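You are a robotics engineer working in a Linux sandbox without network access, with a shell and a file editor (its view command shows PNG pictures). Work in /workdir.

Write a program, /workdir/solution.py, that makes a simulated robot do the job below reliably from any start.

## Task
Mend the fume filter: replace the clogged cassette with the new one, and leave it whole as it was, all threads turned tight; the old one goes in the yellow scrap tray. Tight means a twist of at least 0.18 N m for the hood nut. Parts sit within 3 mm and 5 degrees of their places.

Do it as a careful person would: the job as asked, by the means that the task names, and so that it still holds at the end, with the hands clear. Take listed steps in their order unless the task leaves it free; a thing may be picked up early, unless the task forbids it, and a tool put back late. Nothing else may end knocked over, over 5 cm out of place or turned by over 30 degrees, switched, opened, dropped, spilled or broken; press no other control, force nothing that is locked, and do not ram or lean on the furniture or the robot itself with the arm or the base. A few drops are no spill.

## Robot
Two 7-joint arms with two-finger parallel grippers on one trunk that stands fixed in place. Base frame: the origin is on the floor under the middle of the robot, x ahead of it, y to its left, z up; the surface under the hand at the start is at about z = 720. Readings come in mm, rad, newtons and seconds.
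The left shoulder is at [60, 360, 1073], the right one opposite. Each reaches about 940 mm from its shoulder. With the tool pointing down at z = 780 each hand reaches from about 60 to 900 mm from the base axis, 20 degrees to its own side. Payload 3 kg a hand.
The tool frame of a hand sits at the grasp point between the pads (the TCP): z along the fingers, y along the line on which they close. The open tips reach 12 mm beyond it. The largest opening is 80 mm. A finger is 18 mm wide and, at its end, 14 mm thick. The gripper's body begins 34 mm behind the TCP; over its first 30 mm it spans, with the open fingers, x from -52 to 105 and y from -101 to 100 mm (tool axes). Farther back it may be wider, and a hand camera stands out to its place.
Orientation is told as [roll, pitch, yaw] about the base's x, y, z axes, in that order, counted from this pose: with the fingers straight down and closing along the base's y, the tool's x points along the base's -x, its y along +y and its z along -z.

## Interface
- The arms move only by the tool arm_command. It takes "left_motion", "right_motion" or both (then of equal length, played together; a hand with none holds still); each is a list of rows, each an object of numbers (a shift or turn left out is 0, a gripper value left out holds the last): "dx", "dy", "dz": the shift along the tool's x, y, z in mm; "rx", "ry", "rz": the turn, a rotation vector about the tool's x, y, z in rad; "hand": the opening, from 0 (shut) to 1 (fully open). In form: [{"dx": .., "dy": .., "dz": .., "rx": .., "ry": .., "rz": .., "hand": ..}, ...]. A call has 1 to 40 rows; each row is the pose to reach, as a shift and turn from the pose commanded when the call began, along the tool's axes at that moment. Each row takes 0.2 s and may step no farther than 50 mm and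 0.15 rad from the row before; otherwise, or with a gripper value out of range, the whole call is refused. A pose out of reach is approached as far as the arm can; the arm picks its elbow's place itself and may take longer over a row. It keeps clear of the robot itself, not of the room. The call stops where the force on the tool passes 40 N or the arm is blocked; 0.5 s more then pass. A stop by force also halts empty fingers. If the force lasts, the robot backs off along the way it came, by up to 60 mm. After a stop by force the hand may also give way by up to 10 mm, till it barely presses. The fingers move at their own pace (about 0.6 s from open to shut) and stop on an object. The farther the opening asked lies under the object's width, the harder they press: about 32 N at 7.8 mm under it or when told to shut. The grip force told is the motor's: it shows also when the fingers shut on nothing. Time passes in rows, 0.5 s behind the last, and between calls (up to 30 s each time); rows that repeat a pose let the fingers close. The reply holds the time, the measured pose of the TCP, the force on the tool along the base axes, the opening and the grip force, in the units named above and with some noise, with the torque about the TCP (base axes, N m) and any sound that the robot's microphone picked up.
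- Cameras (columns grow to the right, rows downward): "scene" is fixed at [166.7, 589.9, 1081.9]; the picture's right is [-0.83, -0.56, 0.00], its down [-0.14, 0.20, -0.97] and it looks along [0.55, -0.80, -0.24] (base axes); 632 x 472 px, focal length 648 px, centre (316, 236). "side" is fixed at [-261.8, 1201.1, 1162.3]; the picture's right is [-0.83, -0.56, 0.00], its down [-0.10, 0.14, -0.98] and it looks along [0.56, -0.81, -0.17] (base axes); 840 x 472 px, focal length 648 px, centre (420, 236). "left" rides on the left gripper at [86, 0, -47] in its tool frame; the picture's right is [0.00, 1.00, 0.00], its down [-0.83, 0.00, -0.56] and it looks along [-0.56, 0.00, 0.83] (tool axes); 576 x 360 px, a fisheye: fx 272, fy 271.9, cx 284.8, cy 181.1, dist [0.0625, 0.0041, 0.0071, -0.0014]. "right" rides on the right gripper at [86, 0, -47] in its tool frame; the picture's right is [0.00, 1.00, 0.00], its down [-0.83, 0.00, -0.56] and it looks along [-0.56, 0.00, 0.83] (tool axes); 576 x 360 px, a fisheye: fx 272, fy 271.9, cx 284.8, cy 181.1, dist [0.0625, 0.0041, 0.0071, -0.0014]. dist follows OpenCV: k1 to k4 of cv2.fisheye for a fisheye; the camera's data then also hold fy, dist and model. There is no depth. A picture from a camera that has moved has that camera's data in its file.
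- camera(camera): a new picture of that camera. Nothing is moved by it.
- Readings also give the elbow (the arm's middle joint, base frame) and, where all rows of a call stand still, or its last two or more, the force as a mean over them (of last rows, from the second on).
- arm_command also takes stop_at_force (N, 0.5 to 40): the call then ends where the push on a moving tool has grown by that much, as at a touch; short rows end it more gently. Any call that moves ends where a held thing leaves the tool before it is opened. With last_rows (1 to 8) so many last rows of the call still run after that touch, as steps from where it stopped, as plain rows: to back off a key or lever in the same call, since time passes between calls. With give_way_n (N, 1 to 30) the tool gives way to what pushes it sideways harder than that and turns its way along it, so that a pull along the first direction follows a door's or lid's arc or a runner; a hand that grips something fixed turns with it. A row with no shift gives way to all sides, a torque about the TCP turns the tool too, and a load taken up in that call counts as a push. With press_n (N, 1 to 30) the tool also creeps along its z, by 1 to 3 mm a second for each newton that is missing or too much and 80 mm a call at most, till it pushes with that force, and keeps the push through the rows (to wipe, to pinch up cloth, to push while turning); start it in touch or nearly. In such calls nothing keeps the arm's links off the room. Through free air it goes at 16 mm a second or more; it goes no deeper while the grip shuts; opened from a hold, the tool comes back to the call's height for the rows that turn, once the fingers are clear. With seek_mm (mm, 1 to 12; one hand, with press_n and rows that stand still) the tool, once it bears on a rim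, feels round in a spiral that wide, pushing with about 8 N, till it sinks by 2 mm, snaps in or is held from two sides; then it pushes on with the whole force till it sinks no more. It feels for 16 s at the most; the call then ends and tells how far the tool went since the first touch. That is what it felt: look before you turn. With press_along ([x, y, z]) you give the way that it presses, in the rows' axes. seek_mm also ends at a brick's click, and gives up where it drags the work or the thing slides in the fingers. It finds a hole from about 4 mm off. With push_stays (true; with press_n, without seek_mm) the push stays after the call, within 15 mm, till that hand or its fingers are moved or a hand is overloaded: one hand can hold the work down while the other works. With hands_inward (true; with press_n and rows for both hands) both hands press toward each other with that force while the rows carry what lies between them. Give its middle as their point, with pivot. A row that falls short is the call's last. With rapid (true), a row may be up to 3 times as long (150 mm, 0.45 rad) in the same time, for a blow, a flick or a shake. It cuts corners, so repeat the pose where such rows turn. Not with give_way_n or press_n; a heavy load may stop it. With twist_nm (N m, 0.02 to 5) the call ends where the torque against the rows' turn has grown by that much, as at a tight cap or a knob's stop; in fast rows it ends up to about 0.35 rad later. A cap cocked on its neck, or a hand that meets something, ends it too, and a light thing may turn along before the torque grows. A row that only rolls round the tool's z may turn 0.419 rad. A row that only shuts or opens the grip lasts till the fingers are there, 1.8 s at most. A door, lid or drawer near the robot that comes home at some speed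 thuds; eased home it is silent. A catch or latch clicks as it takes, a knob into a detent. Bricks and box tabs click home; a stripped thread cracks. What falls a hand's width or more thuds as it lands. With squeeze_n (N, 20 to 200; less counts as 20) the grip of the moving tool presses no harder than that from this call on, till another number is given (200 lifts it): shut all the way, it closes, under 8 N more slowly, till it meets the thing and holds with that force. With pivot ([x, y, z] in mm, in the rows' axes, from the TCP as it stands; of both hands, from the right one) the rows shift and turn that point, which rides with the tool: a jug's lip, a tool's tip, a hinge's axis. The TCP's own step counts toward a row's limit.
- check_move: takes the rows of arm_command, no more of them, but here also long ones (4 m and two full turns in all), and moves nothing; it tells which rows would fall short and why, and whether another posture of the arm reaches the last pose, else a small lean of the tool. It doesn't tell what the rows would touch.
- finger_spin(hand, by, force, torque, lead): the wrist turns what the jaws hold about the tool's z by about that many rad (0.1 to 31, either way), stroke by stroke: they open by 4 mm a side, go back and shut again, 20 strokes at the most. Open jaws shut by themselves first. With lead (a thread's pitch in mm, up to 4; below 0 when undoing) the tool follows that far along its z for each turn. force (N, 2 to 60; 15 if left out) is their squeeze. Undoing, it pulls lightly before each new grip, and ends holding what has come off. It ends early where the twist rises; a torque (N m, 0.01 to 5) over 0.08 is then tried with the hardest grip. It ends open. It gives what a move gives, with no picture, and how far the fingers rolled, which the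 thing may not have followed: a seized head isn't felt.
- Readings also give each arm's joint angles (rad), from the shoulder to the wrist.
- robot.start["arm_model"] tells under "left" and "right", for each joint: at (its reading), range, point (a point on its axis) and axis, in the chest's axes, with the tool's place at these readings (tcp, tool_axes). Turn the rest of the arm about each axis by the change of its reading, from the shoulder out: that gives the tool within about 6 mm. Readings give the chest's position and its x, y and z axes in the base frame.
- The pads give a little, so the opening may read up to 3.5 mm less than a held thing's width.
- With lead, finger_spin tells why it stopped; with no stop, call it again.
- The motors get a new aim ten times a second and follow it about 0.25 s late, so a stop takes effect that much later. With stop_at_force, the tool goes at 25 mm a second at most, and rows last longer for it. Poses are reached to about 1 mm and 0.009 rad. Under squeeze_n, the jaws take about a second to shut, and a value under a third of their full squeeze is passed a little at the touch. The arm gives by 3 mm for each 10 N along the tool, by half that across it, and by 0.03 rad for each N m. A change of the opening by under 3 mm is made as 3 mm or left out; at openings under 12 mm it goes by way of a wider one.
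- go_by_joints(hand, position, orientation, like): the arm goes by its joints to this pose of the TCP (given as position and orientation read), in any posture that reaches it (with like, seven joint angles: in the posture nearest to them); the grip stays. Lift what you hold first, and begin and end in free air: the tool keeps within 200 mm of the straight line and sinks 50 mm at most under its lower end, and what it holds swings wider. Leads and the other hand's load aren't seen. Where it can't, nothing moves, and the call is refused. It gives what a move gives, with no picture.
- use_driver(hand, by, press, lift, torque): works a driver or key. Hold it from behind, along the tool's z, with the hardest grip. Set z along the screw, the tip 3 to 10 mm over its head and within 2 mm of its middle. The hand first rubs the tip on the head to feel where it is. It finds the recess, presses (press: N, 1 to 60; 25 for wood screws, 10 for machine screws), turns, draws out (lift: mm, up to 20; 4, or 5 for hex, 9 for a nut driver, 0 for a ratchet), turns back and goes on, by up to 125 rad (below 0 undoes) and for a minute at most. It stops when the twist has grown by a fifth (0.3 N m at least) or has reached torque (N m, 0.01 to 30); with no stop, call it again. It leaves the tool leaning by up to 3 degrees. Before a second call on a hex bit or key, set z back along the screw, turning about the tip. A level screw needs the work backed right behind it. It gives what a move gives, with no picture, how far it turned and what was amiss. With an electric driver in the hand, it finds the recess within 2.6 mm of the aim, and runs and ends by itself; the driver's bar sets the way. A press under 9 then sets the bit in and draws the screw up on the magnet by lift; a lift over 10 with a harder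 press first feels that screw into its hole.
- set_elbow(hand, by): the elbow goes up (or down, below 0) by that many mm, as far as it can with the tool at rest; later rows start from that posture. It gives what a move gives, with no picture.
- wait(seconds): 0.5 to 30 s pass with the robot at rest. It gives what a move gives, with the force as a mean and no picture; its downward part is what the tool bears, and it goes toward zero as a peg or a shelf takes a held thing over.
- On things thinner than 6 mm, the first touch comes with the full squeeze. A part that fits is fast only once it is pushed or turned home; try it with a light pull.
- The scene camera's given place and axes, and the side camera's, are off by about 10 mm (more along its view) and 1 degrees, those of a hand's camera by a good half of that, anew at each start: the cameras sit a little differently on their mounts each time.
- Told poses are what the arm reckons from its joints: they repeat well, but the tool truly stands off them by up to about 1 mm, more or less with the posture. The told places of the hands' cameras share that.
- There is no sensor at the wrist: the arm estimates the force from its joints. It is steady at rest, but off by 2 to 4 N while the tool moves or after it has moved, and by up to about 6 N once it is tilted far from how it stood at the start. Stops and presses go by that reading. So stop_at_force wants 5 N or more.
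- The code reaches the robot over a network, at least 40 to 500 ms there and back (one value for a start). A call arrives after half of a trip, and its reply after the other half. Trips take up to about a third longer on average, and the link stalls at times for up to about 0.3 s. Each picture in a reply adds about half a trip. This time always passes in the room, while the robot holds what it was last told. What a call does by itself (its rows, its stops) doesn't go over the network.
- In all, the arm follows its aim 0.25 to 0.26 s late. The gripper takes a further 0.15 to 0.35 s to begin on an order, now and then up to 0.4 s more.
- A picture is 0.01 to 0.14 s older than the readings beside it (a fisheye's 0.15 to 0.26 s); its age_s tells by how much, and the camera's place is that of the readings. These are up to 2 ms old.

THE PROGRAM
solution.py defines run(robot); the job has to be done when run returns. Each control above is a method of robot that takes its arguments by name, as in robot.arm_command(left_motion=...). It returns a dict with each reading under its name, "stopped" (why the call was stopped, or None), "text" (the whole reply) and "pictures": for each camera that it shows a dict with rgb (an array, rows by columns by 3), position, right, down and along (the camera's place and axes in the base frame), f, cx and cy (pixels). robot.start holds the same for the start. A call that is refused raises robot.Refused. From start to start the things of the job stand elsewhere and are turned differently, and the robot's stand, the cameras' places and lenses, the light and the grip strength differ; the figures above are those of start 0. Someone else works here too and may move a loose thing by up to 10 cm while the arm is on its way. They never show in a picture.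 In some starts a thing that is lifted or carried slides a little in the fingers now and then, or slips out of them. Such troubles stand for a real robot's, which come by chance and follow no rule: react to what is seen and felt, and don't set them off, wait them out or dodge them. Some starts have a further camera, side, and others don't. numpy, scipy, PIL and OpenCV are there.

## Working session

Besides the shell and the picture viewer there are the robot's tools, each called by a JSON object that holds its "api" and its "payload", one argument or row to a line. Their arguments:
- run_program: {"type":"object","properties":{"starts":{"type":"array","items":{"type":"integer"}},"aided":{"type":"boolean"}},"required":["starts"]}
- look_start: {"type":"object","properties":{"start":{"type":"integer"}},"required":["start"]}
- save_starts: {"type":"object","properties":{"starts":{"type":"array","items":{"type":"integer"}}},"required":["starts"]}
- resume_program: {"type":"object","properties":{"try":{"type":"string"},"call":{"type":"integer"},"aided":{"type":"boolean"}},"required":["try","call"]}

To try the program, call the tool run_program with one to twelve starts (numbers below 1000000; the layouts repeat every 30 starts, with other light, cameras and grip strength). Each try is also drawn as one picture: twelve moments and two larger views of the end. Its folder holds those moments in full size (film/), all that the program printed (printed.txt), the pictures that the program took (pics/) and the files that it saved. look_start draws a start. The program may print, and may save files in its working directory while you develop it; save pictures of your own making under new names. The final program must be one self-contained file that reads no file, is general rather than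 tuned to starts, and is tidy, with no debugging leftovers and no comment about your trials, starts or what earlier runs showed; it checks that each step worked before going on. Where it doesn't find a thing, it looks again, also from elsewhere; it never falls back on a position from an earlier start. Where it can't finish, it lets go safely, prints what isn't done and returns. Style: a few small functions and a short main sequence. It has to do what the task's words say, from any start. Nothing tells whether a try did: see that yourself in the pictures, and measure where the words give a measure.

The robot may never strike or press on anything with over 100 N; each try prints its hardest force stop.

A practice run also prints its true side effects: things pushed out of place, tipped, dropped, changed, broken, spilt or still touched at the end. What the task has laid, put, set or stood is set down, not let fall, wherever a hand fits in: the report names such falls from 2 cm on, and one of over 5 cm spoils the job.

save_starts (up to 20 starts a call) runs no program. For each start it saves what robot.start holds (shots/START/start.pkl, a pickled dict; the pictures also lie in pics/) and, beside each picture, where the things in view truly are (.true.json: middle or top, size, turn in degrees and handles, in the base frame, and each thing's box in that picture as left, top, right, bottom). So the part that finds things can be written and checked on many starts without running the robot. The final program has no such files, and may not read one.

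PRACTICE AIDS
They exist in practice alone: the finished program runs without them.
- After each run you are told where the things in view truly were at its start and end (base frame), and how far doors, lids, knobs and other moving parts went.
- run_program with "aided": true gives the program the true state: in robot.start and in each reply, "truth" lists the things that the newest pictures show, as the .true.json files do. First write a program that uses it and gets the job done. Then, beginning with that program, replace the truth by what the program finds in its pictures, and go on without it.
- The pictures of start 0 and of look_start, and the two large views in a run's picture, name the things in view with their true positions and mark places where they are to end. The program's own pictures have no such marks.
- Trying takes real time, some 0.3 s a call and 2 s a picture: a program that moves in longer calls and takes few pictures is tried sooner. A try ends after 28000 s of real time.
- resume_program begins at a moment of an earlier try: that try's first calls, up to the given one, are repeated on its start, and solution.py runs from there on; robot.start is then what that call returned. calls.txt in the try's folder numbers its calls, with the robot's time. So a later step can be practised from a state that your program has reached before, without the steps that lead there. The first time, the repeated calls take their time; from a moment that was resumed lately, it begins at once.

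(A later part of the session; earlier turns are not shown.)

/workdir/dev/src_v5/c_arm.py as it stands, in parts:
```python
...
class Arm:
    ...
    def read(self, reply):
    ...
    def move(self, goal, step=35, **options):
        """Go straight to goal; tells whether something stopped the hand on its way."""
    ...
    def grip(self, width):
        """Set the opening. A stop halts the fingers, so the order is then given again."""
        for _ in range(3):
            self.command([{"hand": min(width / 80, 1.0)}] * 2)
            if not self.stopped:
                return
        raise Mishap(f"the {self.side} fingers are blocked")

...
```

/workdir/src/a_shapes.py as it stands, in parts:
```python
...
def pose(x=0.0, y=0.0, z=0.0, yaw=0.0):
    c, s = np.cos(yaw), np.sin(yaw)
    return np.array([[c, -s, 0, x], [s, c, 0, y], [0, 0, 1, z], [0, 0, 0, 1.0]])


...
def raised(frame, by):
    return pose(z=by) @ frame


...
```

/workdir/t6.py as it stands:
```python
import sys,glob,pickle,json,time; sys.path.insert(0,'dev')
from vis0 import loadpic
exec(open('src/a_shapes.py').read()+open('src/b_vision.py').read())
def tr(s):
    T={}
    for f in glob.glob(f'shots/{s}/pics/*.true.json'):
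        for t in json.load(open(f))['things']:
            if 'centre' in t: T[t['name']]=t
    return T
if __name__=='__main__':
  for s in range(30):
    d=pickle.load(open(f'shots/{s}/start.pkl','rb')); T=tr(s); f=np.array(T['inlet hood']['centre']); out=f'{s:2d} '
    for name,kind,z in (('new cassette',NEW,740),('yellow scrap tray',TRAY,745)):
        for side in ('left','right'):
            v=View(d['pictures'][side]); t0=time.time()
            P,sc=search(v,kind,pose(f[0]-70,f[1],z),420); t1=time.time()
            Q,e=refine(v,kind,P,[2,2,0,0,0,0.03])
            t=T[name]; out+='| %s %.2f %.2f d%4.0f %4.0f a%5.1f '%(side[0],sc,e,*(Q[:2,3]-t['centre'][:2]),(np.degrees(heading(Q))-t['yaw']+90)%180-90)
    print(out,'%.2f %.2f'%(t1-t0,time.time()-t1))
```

```bash
cd /workdir; sed -n '/===== run_down/,$p' runs/037_start204/log.txt | cut -c1-200; echo; sed -n '/has moved/,$p' runs/037_start210/log.txt | cut -c1-200 | head -60
```

```text
1019.3 #280 ===== run_down hood nut
1032.1 #285   lower False off [-0.2 0.2 0.1] F[-0.5 0.9 1.9] M[0.00 -0.09 0.32] w 49.0 
1100.2 #286   spin 31 rolled 15.603 7 the force on the tool passed its limit a [775.9 87.7 857.3][0.3 1.6 -129.8] [(-70, 848), (155, 851)] 
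1100.2 #286 !! Mishap turning a hood nut failed (the force on the tool passed its limit at 117 N (the readings are from after the stop); the commanded pose is now the measured one) in bears
1100.2 #286 --- recover hood nut
1103.7 #288   go short [775.9 87.7 900.0][0.4 1.6 -129.9] [773.8 87.4 897.3][-0.2 1.2 -129.9]
1105.1 #290    search z 735 span 130 -> 0.28
1105.1 #290   locate hood nut [776.9 89.2 858.0][0.0 0.0 -56.7] est-true [1.9 3.2 1.5] dyaw 13.3 tilt 0
1119.3 #295   lower False off [0.1 -0.4 -0.2] F[-0.1 2.0 1.3] M[-0.11 -0.16 0.29] w 48.8 
1184.7 #296   spin 31 rolled 17.628 6  [775.3 86.6 850.9][0.6 0.2 129.9] [(3, 846), (155, 851)] 
1211.9 #299   spin 31 rolled 1.658 3 the twist at the wrist rose to the torqu [776.0 86.7 853.8][-0.3 0.0 -4.8] [(-122, 845), (155, 851)] 
1214.8 #300 ===== run_down hood nut
1220.1 #302   go short [380.0 350.0 1100.0][0.0 0.0 0.0] [379.3 347.9 1101.2][0.3 -0.2 0.1]
1230.7 #306   lower False off [0.1 -0.2 0.0] F[-0.5 1.3 -0.7] M[-0.07 0.15 -0.06] w 48.8 
1292.9 #307   spin 31 rolled 15.708 6  [775.0 -45.8 852.1][-0.4 -0.3 -90.6] [(-122, 845), (-30, 849)] 
1364.6 #310   spin 31 rolled 15.533 6  [776.0 -45.1 853.2][0.1 0.9 -80.8] [(-122, 845), (159, 846)] 
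1400.5 #313   spin 31 rolled 3.735 4 the twist at the wrist rose to the torqu [774.9 -45.8 853.6][-0.1 -0.2 100.4] [(-122, 845), (-72, 845)] 
1402.0 #314 ===== tighten hood nut
1407.5 #316   go short [380.0 -350.0 1100.0][0.0 0.0 0.0] [378.5 -346.9 1100.8][-0.3 -0.3 -0.3]
1416.7 #320   lower False off [-0.2 0.5 -0.5] F[-0.5 -0.2 2.1] M[0.00 -0.22 0.32] w 49.2 
1430.7 #321   spin 31 rolled 0.017 2 the twist at the wrist rose to the torqu [776.6 88.1 853.9][0.0 -0.1 44.2] [(-136, 845), (-72, 845)] 
1450.7 #326   spin 0.6 rolled 0.157 2 the twist at the wrist rose to the torqu [775.9 87.2 854.0][0.0 0.4 22.5] [(-156, 845), (-72, 845)] 
1454.1 #329    refine 0.76 [0.0 0.3 0.1 0.0 0.0 0.0]
1454.1 #329   seated est-true [1.0 1.6 0.5] dyaw 65.8 tilt 0 [(-156, 845), (-72, 845)]
1454.1 #329 ===== tighten hood nut
1468.5 #334   lower False off [0.2 -0.3 0.1] F[-1.4 1.3 1.0] M[-0.17 -0.09 -0.05] w 49.4 
1485.0 #335   spin 31 rolled 0.716 2 the twist at the wrist rose to the torqu [775.2 -46.4 854.3][0.1 -0.3 104.2] [(-156, 845), (-106, 845)] 
1505.9 #340   spin 0.6 rolled 0.017 2 the twist at the wrist rose to the torqu [775.1 -45.2 853.7][0.0 -0.2 55.9] [(-156, 845), (-124, 845)] 
1509.2 #343    refine 0.74 [-0.2 0.0 0.1 0.0 0.0 -0.0]
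1509.2 #343   seated est-true [0.9 0.7 0.5] dyaw 34.0 tilt 0 [(-156, 845), (-124, 845)]
1509.2 #343 ===== tighten hood nut
1518.2 #345   go short [776.0 87.6 900.0][0.0 0.0 -60.2] [777.1 90.2 897.6][-0.4 0.4 -60.2]
1523.2 #348   lower False off [0.8 0.1 -0.3] F[-0.9 0.5 2.1] M[-0.04 -0.19 0.27] w 49.2 
1536.7 #349   spin 31 rolled 0.017 2 the twist at the wrist rose to the torqu [774.9 87.2 853.9][0.1 0.3 -66.9] [(-157, 845), (-124, 845)] 
1556.5 #354   spin 0.6 rolled 0.017 2 the twist at the wrist rose to the torqu [775.1 86.6 854.1][0.0 -0.2 -84.9] [(-169, 845), (-124, 845)] 
1559.9 #357    refine 0.73 [0.1 0.2 0.1 0.0 0.0 0.0]
1559.9 #357   seated est-true [1.0 1.6 0.5] dyaw 78.8 tilt 0 [(-169, 845), (-124, 845)]
1559.9 #357 ===== tighten hood nut
1569.6 #359   go short [775.9 -45.3 900.0][0.0 0.0 60.0] [778.1 -46.7 900.7][-0.1 0.0 59.8]
1575.0 #362   lower False off [0.0 -0.3 0.0] F[-0.3 -0.4 1.2] M[0.06 -0.08 -0.06] w 49.2 
1588.3 #363   spin 31 rolled 0.017 2 the twist at the wrist rose to the torqu [775.4 -45.3 854.1][0.2 -0.3 56.9] [(-169, 845), (-124, 845)] 
1608.4 #368   spin 0.6 rolled 0.0 2 the twist at the wrist rose to the torqu [775.6 -45.1 854.4][0.0 0.2 35.6] [(-169, 845), (-139, 845)] 
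1611.8 #371    refine 0.72 [-0.2 0.1 0.0 0.0 0.0 -0.0]
1611.8 #371   seated est-true [0.9 0.7 0.5] dyaw 49.0 tilt 0 [(-169, 845), (-139, 845)]
1621.7 #375 END last goal [380.0 350.0 1100.0][0.0 0.0 0.0]

 887.9 #277 !! Mishap the hood nut has moved in approach
 887.9 #277 --- recover hood nut
 892.7 #281    search z 853 span 130 -> 0.10
 892.7 #281    search z 861 span 130 -> 0.06
 892.7 #281   locate hood nut [654.3 -58.5 735.0][0.0 0.0 149.9] est-true [-0.7 -0.5 0.5] dyaw -3.1 tilt 0
 892.7 #281   way_out right [8.7 5.0 12.0][0.0 0.0 -150.0] goal [619.7 -38.5 735.0][0.0 0.0 149.9] ease -0.5
 907.8 #287    search z 853 span 130 -> 0.00
 907.8 #287    search z 861 span 130 -> 0.00
 907.8 #287   locate hood nut [653.8 -56.7 735.0][0.0 0.0 149.9] est-true [-1.2 1.3 0.5] dyaw -3.1 tilt 0
 912.3 #289   lower True off [0.6 -0.8 24.3] F[1.0 0.3 1.2] M[-0.03 0.16 -0.02] w 11.8 
 912.3 #289 !! Mishap the fingertips missed the hood nut in draw_clear
 912.3 #289 --- recover hood nut
 916.8 #293    search z 853 span 130 -> 0.07
 916.8 #293    search z 861 span 130 -> 0.05
 916.8 #293   locate hood nut [653.8 -56.6 735.0][0.0 0.0 149.9] est-true [-1.2 1.4 0.5] dyaw -3.1 tilt 0
 918.5 #295    search z 853 span 130 -> 0.07
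 918.5 #295    search z 861 span 130 -> 0.04
 918.5 #295   locate hood nut [653.8 -56.5 735.0][0.0 0.0 149.9] est-true [-1.2 1.5 0.5] dyaw -3.1 tilt 0
 920.2 #297   locate scrap tray [700.7 -263.7 745.0][0.0 0.0 91.6] est-true [0.7 2.3 0.5] dyaw -0.4 tilt 0
 920.2 #297   way_out right [8.7 5.0 12.0][0.0 0.0 -150.0] goal [619.2 -36.5 735.0][0.0 0.0 149.9] ease -0.0
 929.2 #301    search z 853 span 130 -> 0.00
 929.2 #301    search z 861 span 130 -> 0.00
 929.2 #301   locate hood nut [654.1 -56.8 735.0][0.0 0.0 149.9] est-true [-0.9 1.2 0.5] dyaw -3.1 tilt 0
 934.6 #303   lower True off [1.0 0.2 7.1] F[0.2 -1.1 1.1] M[0.09 0.10 0.00] w 11.8 
 937.0 #304   move {'press_n': 5} False [608.2 -37.0 733.9][-0.3 0.0 -0.2] F[0.7 -0.7 0.2] M[0.14 0.11 -0.04] w 11.8
 939.5 #307    search z 735 span 130 -> 0.21
 939.5 #307    search z 853 span 130 -> 0.00
 939.5 #307    search z 861 span 130 -> 0.00
 943.5 #310    search z 861 span 450 -> 0.52
 943.5 #310   locate hood nut [664.7 -56.1 735.0][0.0 0.0 149.9] est-true [-0.3 1.9 0.5] dyaw 2.9 tilt 0
 943.5 #310   way_out right [8.7 5.0 12.0][0.0 0.0 -150.0] goal [616.4 -43.2 735.0][0.0 0.0 149.9] ease -10.9
 943.5 #310 !! Mishap there is still no room round the hood nut in draw_clear
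 943.5 #310 --- recover hood nut
 948.4 #313   locate hood nut [664.3 -56.3 735.0][0.0 0.0 149.9] est-true [-0.7 1.7 0.5] dyaw 2.9 tilt 0
 948.4 #313   way_out right [8.7 5.0 12.0][0.0 0.0 -150.0] goal [616.0 -43.3 735.0][0.0 0.0 149.9] ease -10.5
 958.5 #318    search z 853 span 130 -> 0.00
 958.5 #318    search z 861 span 130 -> 0.00
 958.5 #318   locate hood nut [664.1 -56.2 735.0][0.0 0.0 149.9] est-true [-0.9 1.8 0.5] dyaw 2.9 tilt 0
 961.8 #320   lower True off [-0.1 -0.0 52.6] F[-1.0 -1.2 0.4] M[0.07 -0.06 0.03] w 11.8 
 961.8 #320 !! Mishap the fingertips missed the hood nut in draw_clear
 961.8 #320 --- recover hood nut
 966.0 #324    search z 853 span 130 -> 0.06
 966.0 #324    search z 861 span 130 -> 0.06
 966.0 #324   locate hood nut [664.5 -56.5 735.0][0.0 0.0 149.9] est-true [-0.5 1.5 0.5] dyaw 2.9 tilt 0
 966.0 #324   way_out right [8.7 5.0 12.0][0.0 0.0 -150.0] goal [616.2 -43.5 735.0][0.0 0.0 149.9] ease -10.7
 974.3 #328    search z 853 span 130 -> 0.00
 974.3 #328    search z 861 span 130 -> 0.00
 974.3 #328   locate hood nut [664.4 -56.3 735.0][0.0 0.0 149.9] est-true [-0.6 1.7 0.5] dyaw 2.9 tilt 0
 977.7 #330   lower True off [0.9 0.3 52.2] F[-1.8 0.0 2.2] M[-0.03 -0.19 0.10] w 11.8 
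 977.7 #330 !! Mishap the fingertips missed the hood nut in draw_clear
 977.7 #330 --- recover hood nut
 981.9 #334    search z 853 span 130 -> 0.05
 981.9 #334    search z 861 span 130 -> 0.06
 981.9 #334   locate hood nut [664.4 -56.5 735.0][0.0 0.0 149.9] est-true [-0.6 1.5 0.5] dyaw 2.9 tilt 0
 981.9 #334   way_out right [8.7 5.0 12.0][0.0 0.0 -150.0] goal [616.1 -43.6 735.0][0.0 0.0 149.9] ease -10.6
 990.0 #338    search z 853 span 130 -> 0.00
 990.0 #338    search z 861 span 130 -> 0.00
 990.0 #338   locate hood nut [663.9 -56.4 735.0][0.0 0.0 149.9] est-true [-1.1 1.6 0.5] dyaw 2.9 tilt 0
 993.5 #340   lower True off [-0.5 -0.2 52.9] F[0.2 -1.5 0.7] M[0.19 0.07 -0.01] w 11.8 
 993.5 #340 !! Mishap the fingertips missed the hood nut in draw_clear
```

```bash
cd /workdir && cat src/a_shapes.py src/b_vision.py src/c_arm.py > /tmp/base.py && cat > dev/exp_height.py <<'EOF'

def run(robot):
    s = robot.start
    side = "left" if s["left_position"][2] < s["right_position"][2] else "right"
    arm = Arm(robot, side)
    def st(r):
        return [(t["centre"], t["yaw"], t["tilt"]) for t in r.get("truth", []) if t.get("name") in ("hood nut", "inlet hood")]
    hand = arm.pose.copy()
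    print("start", np.round(hand[:3, 3], 1), st(s))
    if MODE == "touch":
        arm.move(raised(hand, 5)); arm.grip(33)
        for yaw in (0, -30, -60, 180):
            h = pose(*hand[:3, 3], np.radians(yaw)); arm.move(raised(h, 3))
            hit = arm.move(raised(h, -10), 0.5, stop_at_force=5)
            r = arm.read(robot.wait(seconds=0.5))
            print("yaw", yaw, "touch", hit, r[side + "_position"], r[side + "_wrist_force"])
            arm.move(raised(h, 3))
        return
    if MODE: arm.move(raised(hand, MODE))
    r = arm.read(robot.finger_spin(hand=side, by=31, force=30, torque=0.08))
    print("spin", r["time_s"], r.get("fingers rolled"), r.get("strokes"), (r["stopped"] or "")[:60], r[side + "_position"], r[side + "_orientation"], r[side + "_grip_width"], st(r))
EOF
(cat /tmp/base.py; echo 'MODE="touch"'; cat dev/exp_height.py) > solution.py
```

```text
(no output)
```

{"api": "resume_program", "payload": {
  "try": "037_start204",
  "call": 285,
  "aided": true
}}

```text
start 204: the program ran to its end; ended at 1075 s after 18 calls; force stops 0; side effects: none; picture: runs/038_start204/film.png
truly, at the start (base frame, mm): carbon cassette middle [775.0, 20.0, 780.0], turned -90.0 degrees; new cassette middle [717.0, 205.0, 730.0], turned 77.0 degrees; fleece cassette middle [775.0, 20.0, 820.0], turned -90.0 degrees; inlet hood middle [775.0, 20.0, 847.0], turned -90.0 degrees; hood nut middle [775.0, 86.0, 845.0], turned -90.0 degrees; hood nut middle [775.0, -46.0, 845.0], turned -90.0 degrees; clogged cassette middle [775.0, 20.0, 800.0], turned -90.0 degrees; yellow scrap tray top [661.0, -206.0, 724.0], turned -117.0 degrees; yellow scrap tray middle [661.0, -206.0, 732.0], turned -117.0 degrees; vacuum former sheet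 frame middle [705.0, -680.0, 1023.0], slid to 190.0 (shut 0.0, open 190.0); whale rib middle [674.0, 408.0, 750.0], turned -90.0 degrees
truly, at the end (base frame, mm): carbon cassette middle [775.0, 20.0, 780.0], turned -90.0 degrees; new cassette middle [775.0, 20.0, 800.0], turned 90.0 degrees; fleece cassette middle [775.0, 21.0, 820.0], turned -90.0 degrees; inlet hood middle [776.0, 20.0, 847.0], turned -90.0 degrees; hood nut middle [775.0, 86.0, 851.0], turned 123.0 degrees; hood nut middle [775.0, -46.0, 851.0], turned 155.0 degrees; clogged cassette middle [662.0, -205.0, 734.0], turned -117.0 degrees; yellow scrap tray top [661.0, -206.0, 724.0], turned -117.0 degrees; leaflet middle [953.0, -138.0, 853.0], turned -92.0 degrees; leaflet middle [961.0, 300.0, 853.0], turned 90.0 degrees; yellow scrap tray middle [661.0, -206.0, 732.0], turned -117.0 degrees; dot lamp middle [1099.0, 30.0, 748.0], turned 90.0 degrees; whale rib middle [674.0, 408.0, 750.0], turned -90.0 degrees; digit tube middle [1099.0, -20.0, 759.0], turned 105.0 degrees; whale rib middle [675.0, 444.0, 770.0], turned -90.0 degrees; dot lamp middle [1151.0, 30.0, 748.0], turned 90.0 degrees
truly, parts that move: vacuum former sheet frame slides from 0 (shut) to 190 (open) mm: 190 at the start, 190 to 190 on the way, 190 at the end
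start [775.9  87.6 854.1] [([776.0, 20.0, 847.0], -90.0, 0), ([775.0, 86.0, 851.0], 123.0, 0), ([775.0, -46.0, 851.0], 155.0, 0)]
yaw 0 touch True [776.1, 87.7, 850.8] [-0.3, 1.5, 1.4]
yaw -30 touch True [775.7, 87.5, 850.9] [0.3, 0.5, 0.1]
yaw -60 touch True [776.0, 87.9, 850.6] [0.6, -0.2, 2.2]
yaw 180 touch True [776.3, 87.4, 850.5] [-0.5, 1.0, 0.8]
```

```bash
cd /workdir && (cat /tmp/base.py; echo 'MODE=0'; cat dev/exp_height.py) > solution.py
```

```text
(no output)
```

{"api": "resume_program", "payload": {
  "try": "037_start204",
  "call": 285,
  "aided": true
}}

```text
start 204: the program ran to its end; ended at 1100 s after 1 calls; force stops 1, the hardest at 117 N; side effects: ff nut0 is still touched; picture: runs/039_start204/film.png
truly, at the start (base frame, mm): carbon cassette middle [775.0, 20.0, 780.0], turned -90.0 degrees; new cassette middle [717.0, 205.0, 730.0], turned 77.0 degrees; fleece cassette middle [775.0, 20.0, 820.0], turned -90.0 degrees; inlet hood middle [775.0, 20.0, 847.0], turned -90.0 degrees; hood nut middle [775.0, 86.0, 845.0], turned -90.0 degrees; hood nut middle [775.0, -46.0, 845.0], turned -90.0 degrees; clogged cassette middle [775.0, 20.0, 800.0], turned -90.0 degrees; yellow scrap tray top [661.0, -206.0, 724.0], turned -117.0 degrees; yellow scrap tray middle [661.0, -206.0, 732.0], turned -117.0 degrees; vacuum former sheet frame middle [705.0, -680.0, 1023.0], slid to 190.0 (shut 0.0, open 190.0); whale rib middle [674.0, 408.0, 750.0], turned -90.0 degrees
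truly, at the end (base frame, mm): carbon cassette middle [775.0, 20.0, 780.0], turned -90.0 degrees; new cassette middle [775.0, 20.0, 800.0], turned 90.0 degrees; fleece cassette middle [776.0, 20.0, 820.0], turned -90.0 degrees; inlet hood middle [775.0, 20.0, 847.0], turned -90.0 degrees; hood nut middle [775.0, 86.0, 848.0], turned -70.0 degrees; hood nut middle [775.0, -46.0, 851.0], turned 155.0 degrees; clogged cassette middle [662.0, -205.0, 734.0], turned -117.0 degrees; yellow scrap tray top [661.0, -206.0, 724.0], turned -117.0 degrees; leaflet middle [953.0, -138.0, 853.0], turned -92.0 degrees; leaflet middle [961.0, 300.0, 853.0], turned 90.0 degrees; yellow scrap tray middle [661.0, -206.0, 732.0], turned -117.0 degrees; dot lamp middle [1099.0, 30.0, 748.0], turned 90.0 degrees; whale rib middle [674.0, 408.0, 750.0], turned -90.0 degrees; digit tube middle [1099.0, -20.0, 759.0], turned 105.0 degrees; whale rib middle [675.0, 444.0, 770.0], turned -90.0 degrees; tube holder middle [1125.0, -45.0, 727.0], turned 90.0 degrees
truly, parts that move: vacuum former sheet frame slides from 0 (shut) to 190 (open) mm: 190 at the start, 190 to 190 on the way, 190 at the end
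start [775.9  87.6 854.1] [([776.0, 20.0, 847.0], -90.0, 0), ([775.0, 86.0, 851.0], 123.0, 0), ([775.0, -46.0, 851.0], 155.0, 0)]
spin 1100.2 15.603 7 the force on the tool passed its limit at 117 N (the reading [775.8, 87.6, 857.6] [0.005, 0.028, -2.266] 25.2 [([775.0, 20.0, 847.0], -90.0, 0), ([775.0, 86.0, 848.0], -70.0, 0), ([775.0, -46.0, 851.0], 155.0, 0)]
```

```bash
cd /workdir && (cat /tmp/base.py; echo 'MODE=3'; cat dev/exp_height.py) > solution.py; grep -h "spin -31" runs/037*/log.txt | cut -c1-150 | head -14; grep -h -A4 "===== park hood nut" runs/037_start204/log.txt | grep lower
```

```text
 174.8 #54   spin -31 rolled -15.202 7  [775.1 136.5 856.0][0.8 0.6 90.5] [(61, 848), (-90, 845)] 
 240.3 #57   spin -31 rolled -12.566 5  [775.0 135.7 858.5][0.4 0.7 91.5] [(62, 850), (-90, 845)] 
 303.0 #60   spin -31 rolled -12.566 5 it has come off its thread and is still  [775.1 136.7 864.9][-0.1 0.6 91.7] [(62, 857), (-90, 845)] 
 411.6 #82   spin -31 rolled -15.01 6  [775.1 4.8 855.4][-0.1 0.0 81.5] [(-90, 727), (51, 848)] 
 489.5 #85   spin -31 rolled -15.708 6  [775.1 4.0 858.1][0.2 -0.4 83.3] [(-90, 727), (-127, 850)] 
 537.0 #88   spin -31 rolled -9.25 4 it has come off its thread and is still  [775.8 5.6 865.5][0.1 0.0 73.7] [(-90, 727), (43, 857)] 
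 186.3 #57   spin -31 rolled -15.027 7  [725.1 36.5 854.8][-0.7 0.4 80.6] [(51, 848), (-90, 845)] 
 264.2 #60   spin -31 rolled -15.882 6  [725.1 36.1 858.2][-0.3 0.1 90.8] [(-119, 850), (-90, 845)] 
 311.9 #63   spin -31 rolled -9.25 4 it has come off its thread and is still  [724.8 36.0 864.2][0.0 -0.3 80.8] [(51, 857), (-90, 845)] 
 419.4 #86   spin -31 rolled -15.533 6  [724.5 -95.5 856.6][-0.1 0.7 -129.1] [(-29, 727), (81, 848)] 
 497.2 #89   spin -31 rolled -15.708 6  [724.8 -95.7 860.8][-1.1 0.2 -128.5] [(-29, 727), (-99, 850)] 
 544.5 #92   spin -31 rolled -9.425 4 it has come off its thread and is still  [724.4 -95.6 868.5][-0.2 0.2 -128.1] [(-29, 727), (82, 857)] 
 193.1 #54   spin -31 rolled -15.027 7  [775.3 87.1 855.5][-0.3 0.4 80.3] [(50, 848), (-90, 845)] 
 258.3 #57   spin -31 rolled -12.741 5  [775.4 86.7 857.4][-0.3 0.1 90.4] [(60, 850), (-90, 845)] 
 115.2 #51   lower False off [-0.2 0.4 -0.6] F[1.0 0.7 2.5] M[0.04 0.11 0.20] w 49.0 
 372.5 #81   lower False off [-0.0 0.2 0.0] F[0.2 0.5 0.6] M[-0.02 0.11 -0.03] w 49.0 
```

{"api": "resume_program", "payload": {
  "try": "037_start204",
  "call": 285,
  "aided": true
}}

```text
start 204: the program ran to its end; ended at 1095 s after 2 calls; force stops 0; side effects: none; picture: runs/040_start204/film.png
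truly, at the start (base frame, mm): carbon cassette middle [775.0, 20.0, 780.0], turned -90.0 degrees; new cassette middle [717.0, 205.0, 730.0], turned 77.0 degrees; fleece cassette middle [775.0, 20.0, 820.0], turned -90.0 degrees; inlet hood middle [775.0, 20.0, 847.0], turned -90.0 degrees; hood nut middle [775.0, 86.0, 845.0], turned -90.0 degrees; hood nut middle [775.0, -46.0, 845.0], turned -90.0 degrees; clogged cassette middle [775.0, 20.0, 800.0], turned -90.0 degrees; yellow scrap tray top [661.0, -206.0, 724.0], turned -117.0 degrees; yellow scrap tray middle [661.0, -206.0, 732.0], turned -117.0 degrees; vacuum former sheet frame middle [705.0, -680.0, 1023.0], slid to 190.0 (shut 0.0, open 190.0); whale rib middle [674.0, 408.0, 750.0], turned -90.0 degrees
truly, at the end (base frame, mm): carbon cassette middle [775.0, 20.0, 780.0], turned -90.0 degrees; new cassette middle [775.0, 20.0, 800.0], turned 90.0 degrees; fleece cassette middle [775.0, 21.0, 820.0], turned -90.0 degrees; inlet hood middle [776.0, 20.0, 847.0], turned -90.0 degrees; hood nut middle [775.0, 86.0, 848.0], turned -109.0 degrees; hood nut middle [775.0, -46.0, 851.0], turned 155.0 degrees; clogged cassette middle [662.0, -205.0, 734.0], turned -117.0 degrees; yellow scrap tray top [661.0, -206.0, 724.0], turned -117.0 degrees; leaflet middle [953.0, -138.0, 853.0], turned -92.0 degrees; leaflet middle [961.0, 300.0, 853.0], turned 90.0 degrees; yellow scrap tray middle [661.0, -206.0, 732.0], turned -117.0 degrees; dot lamp middle [1099.0, 30.0, 748.0], turned 90.0 degrees; whale rib middle [674.0, 408.0, 750.0], turned -90.0 degrees; digit tube middle [1099.0, -20.0, 759.0], turned 105.0 degrees; whale rib middle [675.0, 444.0, 770.0], turned -90.0 degrees; tube holder middle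 [1125.0, -45.0, 727.0], turned 90.0 degrees
truly, parts that move: vacuum former sheet frame slides from 0 (shut) to 190 (open) mm: 190 at the start, 190 to 190 on the way, 190 at the end
start [775.9  87.6 854.1] [([776.0, 20.0, 847.0], -90.0, 0), ([775.0, 86.0, 851.0], 123.0, 0), ([775.0, -46.0, 851.0], 155.0, 0)]
spin 1095.2 16.581 6  [775.5, 86.9, 855.8] [-0.004, 0.012, 2.27] 39.2 [([776.0, 20.0, 847.0], -90.0, 0), ([775.0, 86.0, 848.0], -109.0, 0), ([775.0, -46.0, 851.0], 155.0, 0)]
```

```bash
cd /workdir && (cat /tmp/base.py; echo 'MODE=-1.5'; cat dev/exp_height.py) > solution.py
```

```text
(no output)
```

{"api": "resume_program", "payload": {
  "try": "037_start204",
  "call": 285,
  "aided": true
}}

```text
start 204: the program ran to its end; ended at 1103 s after 2 calls; force stops 0; side effects: none; picture: runs/041_start204/film.png
truly, at the start (base frame, mm): carbon cassette middle [775.0, 20.0, 780.0], turned -90.0 degrees; new cassette middle [717.0, 205.0, 730.0], turned 77.0 degrees; fleece cassette middle [775.0, 20.0, 820.0], turned -90.0 degrees; inlet hood middle [775.0, 20.0, 847.0], turned -90.0 degrees; hood nut middle [775.0, 86.0, 845.0], turned -90.0 degrees; hood nut middle [775.0, -46.0, 845.0], turned -90.0 degrees; clogged cassette middle [775.0, 20.0, 800.0], turned -90.0 degrees; yellow scrap tray top [661.0, -206.0, 724.0], turned -117.0 degrees; yellow scrap tray middle [661.0, -206.0, 732.0], turned -117.0 degrees; vacuum former sheet frame middle [705.0, -680.0, 1023.0], slid to 190.0 (shut 0.0, open 190.0); whale rib middle [674.0, 408.0, 750.0], turned -90.0 degrees
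truly, at the end (base frame, mm): carbon cassette middle [775.0, 20.0, 780.0], turned -90.0 degrees; new cassette middle [775.0, 20.0, 800.0], turned 90.0 degrees; fleece cassette middle [775.0, 21.0, 820.0], turned -90.0 degrees; inlet hood middle [776.0, 20.0, 847.0], turned -90.0 degrees; hood nut middle [775.0, 86.0, 849.0], turned 123.0 degrees; hood nut middle [775.0, -46.0, 851.0], turned 155.0 degrees; clogged cassette middle [662.0, -205.0, 734.0], turned -117.0 degrees; yellow scrap tray top [661.0, -206.0, 724.0], turned -117.0 degrees; leaflet middle [953.0, -138.0, 853.0], turned -92.0 degrees; leaflet middle [961.0, 300.0, 853.0], turned 90.0 degrees; yellow scrap tray middle [661.0, -206.0, 732.0], turned -117.0 degrees; dot lamp middle [1099.0, 30.0, 748.0], turned 90.0 degrees; whale rib middle [674.0, 408.0, 750.0], turned -90.0 degrees; digit tube middle [1099.0, -20.0, 759.0], turned 105.0 degrees; whale rib middle [675.0, 444.0, 770.0], turned -90.0 degrees; tube holder middle [1125.0, -45.0, 727.0], turned 90.0 degrees
truly, parts that move: vacuum former sheet frame slides from 0 (shut) to 190 (open) mm: 190 at the start, 190 to 190 on the way, 190 at the end
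start [775.9  87.6 854.1] [([776.0, 20.0, 847.0], -90.0, 0), ([775.0, 86.0, 851.0], 123.0, 0), ([775.0, -46.0, 851.0], 155.0, 0)]
spin 1102.7 12.374 8  [774.6, 86.5, 851.1] [0.0, 0.009, 0.045] 40.4 [([776.0, 20.0, 847.0], -90.0, 0), ([775.0, 86.0, 849.0], 123.0, 0), ([775.0, -46.0, 851.0], 155.0, 0)]
```

```bash
cd /workdir && cat dev/exp_135.py; cat t22.py; grep -n "mount\|locate" runs/037_start210/log.txt | cut -c1-170 | head -40
```

```text
def run(robot):
    arm = Arm(robot, "left")
    def true(name):
        arm.view(); r = robot.wait(seconds=0.5)
        t = [t for t in r["truth"] if t["name"] == name]
        t = min(t, key=lambda t: np.hypot(*(np.array(t["centre"][:2]) - arm.pose[:2, 3])))
        return pose(*t["centre"][:2], t["foot_top_z"][1], np.radians(t["yaw"])), t
    def drag(name, at, opening, press, shift, yaw):
        p, t = true(name)
        hand = pose(*(p[:2, 3] + at), p[2, 3] + 12, yaw)
        arm.travel(raised(hand, 50)); arm.grip(opening); arm.lower(raised(hand, -10), 5); z = arm.pose[2, 3]
        arm.move(pose(*shift) @ arm.pose, 5, press_n=press)
        r = robot.wait(seconds=0.5); end = arm.pose
        arm.go(raised(arm.pose, 55), 15)
        q, t = true(name)
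        print(name, at, "open", opening, "press", press, "touch z", z - 12, "end", np.round((end - hand)[:3, 3]), arm.stopped, r["left_wrist_force"], "asked", shift, "went", (q - p)[:2, 3], "turned", np.round(np.degrees(heading(q) - heading(p))), "tilt", t["tilt"])
    drag("fleece cassette", (0, 0), 12, 5, (-50, 0), 0.0)
    drag("fleece cassette", (-25.5, 0), 50, 5, (30, 0), 0.0)
    drag("fleece cassette", (0, 0), 50, 3, (-30, -10), 0.0)
    arm.travel(pose(531, 99, 900))
    drag("inlet hood", (0, 0), 12, 5, (0, 40), 0.0)
    arm.travel(pose(650, 281, 900))
    drag("hood nut", (0, 0), 12, 5, (-40, 0), 0.0)
    drag("hood nut", (0, 0), 0, 5, (0, 40), 0.0)
    arm.rise()
import pickle,time,types,sys
from t6 import tr
exec(open('src/all.py').read())
rnd=np.random.default_rng(1)
def sim(s):
    d=pickle.load(open(f'shots/{s}/start.pkl','rb')); T=tr(s); b=Bench(types.SimpleNamespace(start=d))
    b.filter=pose(*T['inlet hood']['centre'][:2],720,np.pi/2)
    for a in b.arms: a.filter=b.filter
    for t in b.things[:5]: t.pose=b.filter@t.seat
    b.new.pose=pose(*T['new cassette']['centre'][:2],740,np.radians(T['new cassette']['yaw'])); b.tray.pose=pose(*T['yellow scrap tray']['centre'][:2],745,np.radians(T['yellow scrap tray']['yaw']))
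    b.book_spots(); out=[]
    def go(t,target,direct=False):
        d=None if direct else b.detour(t,target)
        if d: t.pose=d.goal
        t.pose=b.best_way(t,target).goal; b.booked.pop(t,None)
    for t in b.things[:4]: go(t,lambda arm:b.free_spot(t,[arm]),True)
    inside=np.array([pose(x,0,-1)@w for x in (0,-10,10) for w in NEW.ways_round()])
    go(b.clogged,lambda arm:b.tray.pose@inside)
    def take_ease(t): return max(b.ease(a,t,t.pose[None],t.kind.grips()[0]).max() for a in b.arms)
    for t in (b.new,b.fleece,b.hood,*b.nuts[::-1]):
        home=t.pose; w=b.way_out(t)
        if w: out.append('NOMINAL %s e%.0f draw %.0f ease %.0f'%(t.name,take_ease(t),apart(w.goal,home),w.ease))
        n=c=bad=0; worst=[]
        for i in range(40):
            a=rnd.uniform(0,7); r=rnd.uniform(40,100); t.pose=pose(r*np.cos(a),r*np.sin(a))@home@pose(yaw=rnd.uniform(-.3,.3))
            rims=t.kind.footprint(t.pose[None]); loc=apply(np.linalg.inv(b.filter),rims)
            if min(gap(rims,*x)[0] for x in b.boxes(t))<20 or loc[...,1].max()>235: continue
            n+=1; e=take_ease(t)
            if e<3:
                c+=1; w=b.way_out(t); start=t.pose
                if w: 
                    path=np.array([pose(*((w.goal-start)[:2,3]*f))@start for f in np.linspace(0,1,12)]); rr=min(gap(t.kind.footprint(path),*x).min() for x in b.boxes(t))
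                    t.pose=w.goal
                if not w or w.ease<0 or take_ease(t)<3 or rr<2: bad+=1; worst.append((np.round((np.linalg.inv(b.filter)@start)[:2,3]).tolist(),round(e),w and round(w.ease),round(take_ease(t)),w and round(rr)))
        out.append('%s %d/%d/%d %s'%(t.name[:3],n,c,bad,worst[:2] or ''))
        t.pose=home
        ways=t.kind.ways_round()[:1 if t in (b.hood,b.fleece) else None]; go(t,lambda arm:arm.filter@t.seat@ways)
    return out
for s in map(int,sys.argv[1:]): print(s,*sim(s),sep=' | ',flush=True)
2:  38.4 #21 mount 12 12 [4.36 0.72 0.55 -0.30 0.29 -0.11] filter [723.9 -28.4 720.0][0.0 0.0 89.9]
3:  40.1 #23   locate scrap tray [700.6 -263.5 745.0][0.0 0.0 91.4] est-true [0.6 2.5 0.5] dyaw -0.6 tilt 0
4:  73.2 #42 mount 12 12 [2.11 0.51 -4.85 -0.62 -0.26 -0.07] filter [724.1 -30.0 720.0][0.0 0.0 90.2]
7:  74.8 #44   locate new cassette [632.7 122.5 740.0][0.0 0.0 5.6] est-true [-1.3 -0.5 0.0] dyaw 0.6 tilt 0
11:  87.6 #48   locate hood nut [724.1 36.0 853.0][0.0 0.0 89.9] est-true [-0.9 0.0 0.5] dyaw -0.1 tilt 0
25: 313.0 #71   locate hood nut [618.0 -7.9 735.0][0.0 0.0 149.9] est-true [-1.0 0.1 0.5] dyaw -0.1 tilt 0
29: 326.0 #77   locate hood nut [724.3 -94.8 853.0][0.0 0.0 89.9] est-true [-0.7 1.2 0.5] dyaw -0.1 tilt 0
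41: 549.0 #100   locate hood nut [608.1 202.8 735.0][0.0 0.0 120.2] est-true [-0.9 1.8 0.5] dyaw -0.8 tilt 0
47: 556.2 #105   locate inlet hood [724.0 -29.1 838.0][0.0 0.0 89.7] est-true [-1.0 0.9 0.0] dyaw -0.3 tilt 0
53: 583.8 #120   locate inlet hood [586.9 -277.6 728.0][0.0 0.0 89.7] est-true [-1.1 0.4 0.0] dyaw -0.3 tilt 0
59: 592.9 #126   locate fleece cassette [723.8 -28.2 830.0][0.0 0.0 89.9] est-true [-1.2 1.8 0.0] dyaw -0.1 tilt 0
65: 621.8 #141   locate fleece cassette [596.4 -97.0 740.0][0.0 0.0 -0.1] est-true [-0.6 1.0 0.0] dyaw -0.1 tilt 0
67: 627.4 #145   locate scrap tray [699.1 -264.5 745.0][0.0 0.0 91.6] est-true [-0.9 1.5 0.5] dyaw -0.4 tilt 0
71: 636.4 #150   locate clogged cassette [723.9 -28.5 810.0][0.0 0.0 89.8] est-true [-1.1 1.5 0.0] dyaw -0.2 tilt 0
78: 650.3 #159   locate clogged cassette [724.9 -28.7 810.0][0.0 0.0 89.9] est-true [-1.1 1.3 0.0] dyaw -0.1 tilt 0
79: 656.9 #162   locate scrap tray [698.9 -264.4 745.0][0.0 0.0 91.6] est-true [-1.1 1.6 0.5] dyaw -0.4 tilt 0
83: 665.9 #167   locate clogged cassette [725.0 -28.5 810.0][0.0 0.0 89.9] est-true [-1.0 1.5 0.0] dyaw -0.1 tilt 0
89: 694.6 #182   locate clogged cassette [698.1 -264.7 744.0][0.0 0.0 91.3] est-true [-0.9 1.3 0.0] dyaw 0.3 tilt 0
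90: 697.3 #184   locate scrap tray [698.8 -264.4 745.0][0.0 0.0 91.6] est-true [-1.2 1.6 0.5] dyaw -0.4 tilt 0
93: 716.4 #191   locate new cassette [633.0 122.6 740.0][0.0 0.0 5.5] est-true [-1.0 -0.4 0.0] dyaw 0.5 tilt 0
104: 766.1 #214   locate fleece cassette [596.2 -97.0 740.0][0.0 0.0 -0.2] est-true [-0.8 1.0 0.0] dyaw -0.2 tilt 0
114: 805.5 #235   locate inlet hood [586.5 -277.5 728.0][0.0 0.0 89.9] est-true [-1.5 0.5 0.0] dyaw -0.1 tilt 0
125: 842.1 #255   locate hood nut [607.8 202.7 735.0][0.0 0.0 120.2] est-true [-1.2 1.7 0.5] dyaw -0.8 tilt 0
138: 887.9 #277   locate hood nut [654.2 -58.2 735.0][0.0 0.0 149.9] est-true [-0.8 -0.2 0.5] dyaw -3.1 tilt 0
143: 892.7 #281   locate hood nut [654.3 -58.5 735.0][0.0 0.0 149.9] est-true [-0.7 -0.5 0.5] dyaw -3.1 tilt 0
147: 907.8 #287   locate hood nut [653.8 -56.7 735.0][0.0 0.0 149.9] est-true [-1.2 1.3 0.5] dyaw -3.1 tilt 0
153: 916.8 #293   locate hood nut [653.8 -56.6 735.0][0.0 0.0 149.9] est-true [-1.2 1.4 0.5] dyaw -3.1 tilt 0
156: 918.5 #295   locate hood nut [653.8 -56.5 735.0][0.0 0.0 149.9] est-true [-1.2 1.5 0.5] dyaw -3.1 tilt 0
157: 920.2 #297   locate scrap tray [700.7 -263.7 745.0][0.0 0.0 91.6] est-true [0.7 2.3 0.5] dyaw -0.4 tilt 0
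161: 929.2 #301   locate hood nut [654.1 -56.8 735.0][0.0 0.0 149.9] est-true [-0.9 1.2 0.5] dyaw -3.1 tilt 0
168: 943.5 #310   locate hood nut [664.7 -56.1 735.0][0.0 0.0 149.9] est-true [-0.3 1.9 0.5] dyaw 2.9 tilt 0
172: 948.4 #313   locate hood nut [664.3 -56.3 735.0][0.0 0.0 149.9] est-true [-0.7 1.7 0.5] dyaw 2.9 tilt 0
176: 958.5 #318   locate hood nut [664.1 -56.2 735.0][0.0 0.0 149.9] est-true [-0.9 1.8 0.5] dyaw 2.9 tilt 0
182: 966.0 #324   locate hood nut [664.5 -56.5 735.0][0.0 0.0 149.9] est-true [-0.5 1.5 0.5] dyaw 2.9 tilt 0
186: 974.3 #328   locate hood nut [664.4 -56.3 735.0][0.0 0.0 149.9] est-true [-0.6 1.7 0.5] dyaw 2.9 tilt 0
192: 981.9 #334   locate hood nut [664.4 -56.5 735.0][0.0 0.0 149.9] est-true [-0.6 1.5 0.5] dyaw 2.9 tilt 0
196: 990.0 #338   locate hood nut [663.9 -56.4 735.0][0.0 0.0 149.9] est-true [-1.1 1.6 0.5] dyaw 2.9 tilt 0
202: 997.6 #344   locate hood nut [664.7 -56.4 735.0][0.0 0.0 149.9] est-true [-0.3 1.6 0.5] dyaw 2.9 tilt 0
206:1005.8 #348   locate hood nut [664.7 -56.2 735.0][0.0 0.0 149.9] est-true [-0.3 1.8 0.5] dyaw 2.9 tilt 0
212:1013.0 #354   locate hood nut [664.4 -56.4 735.0][0.0 0.0 149.9] est-true [-0.6 1.6 0.5] dyaw 2.9 tilt 0
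```

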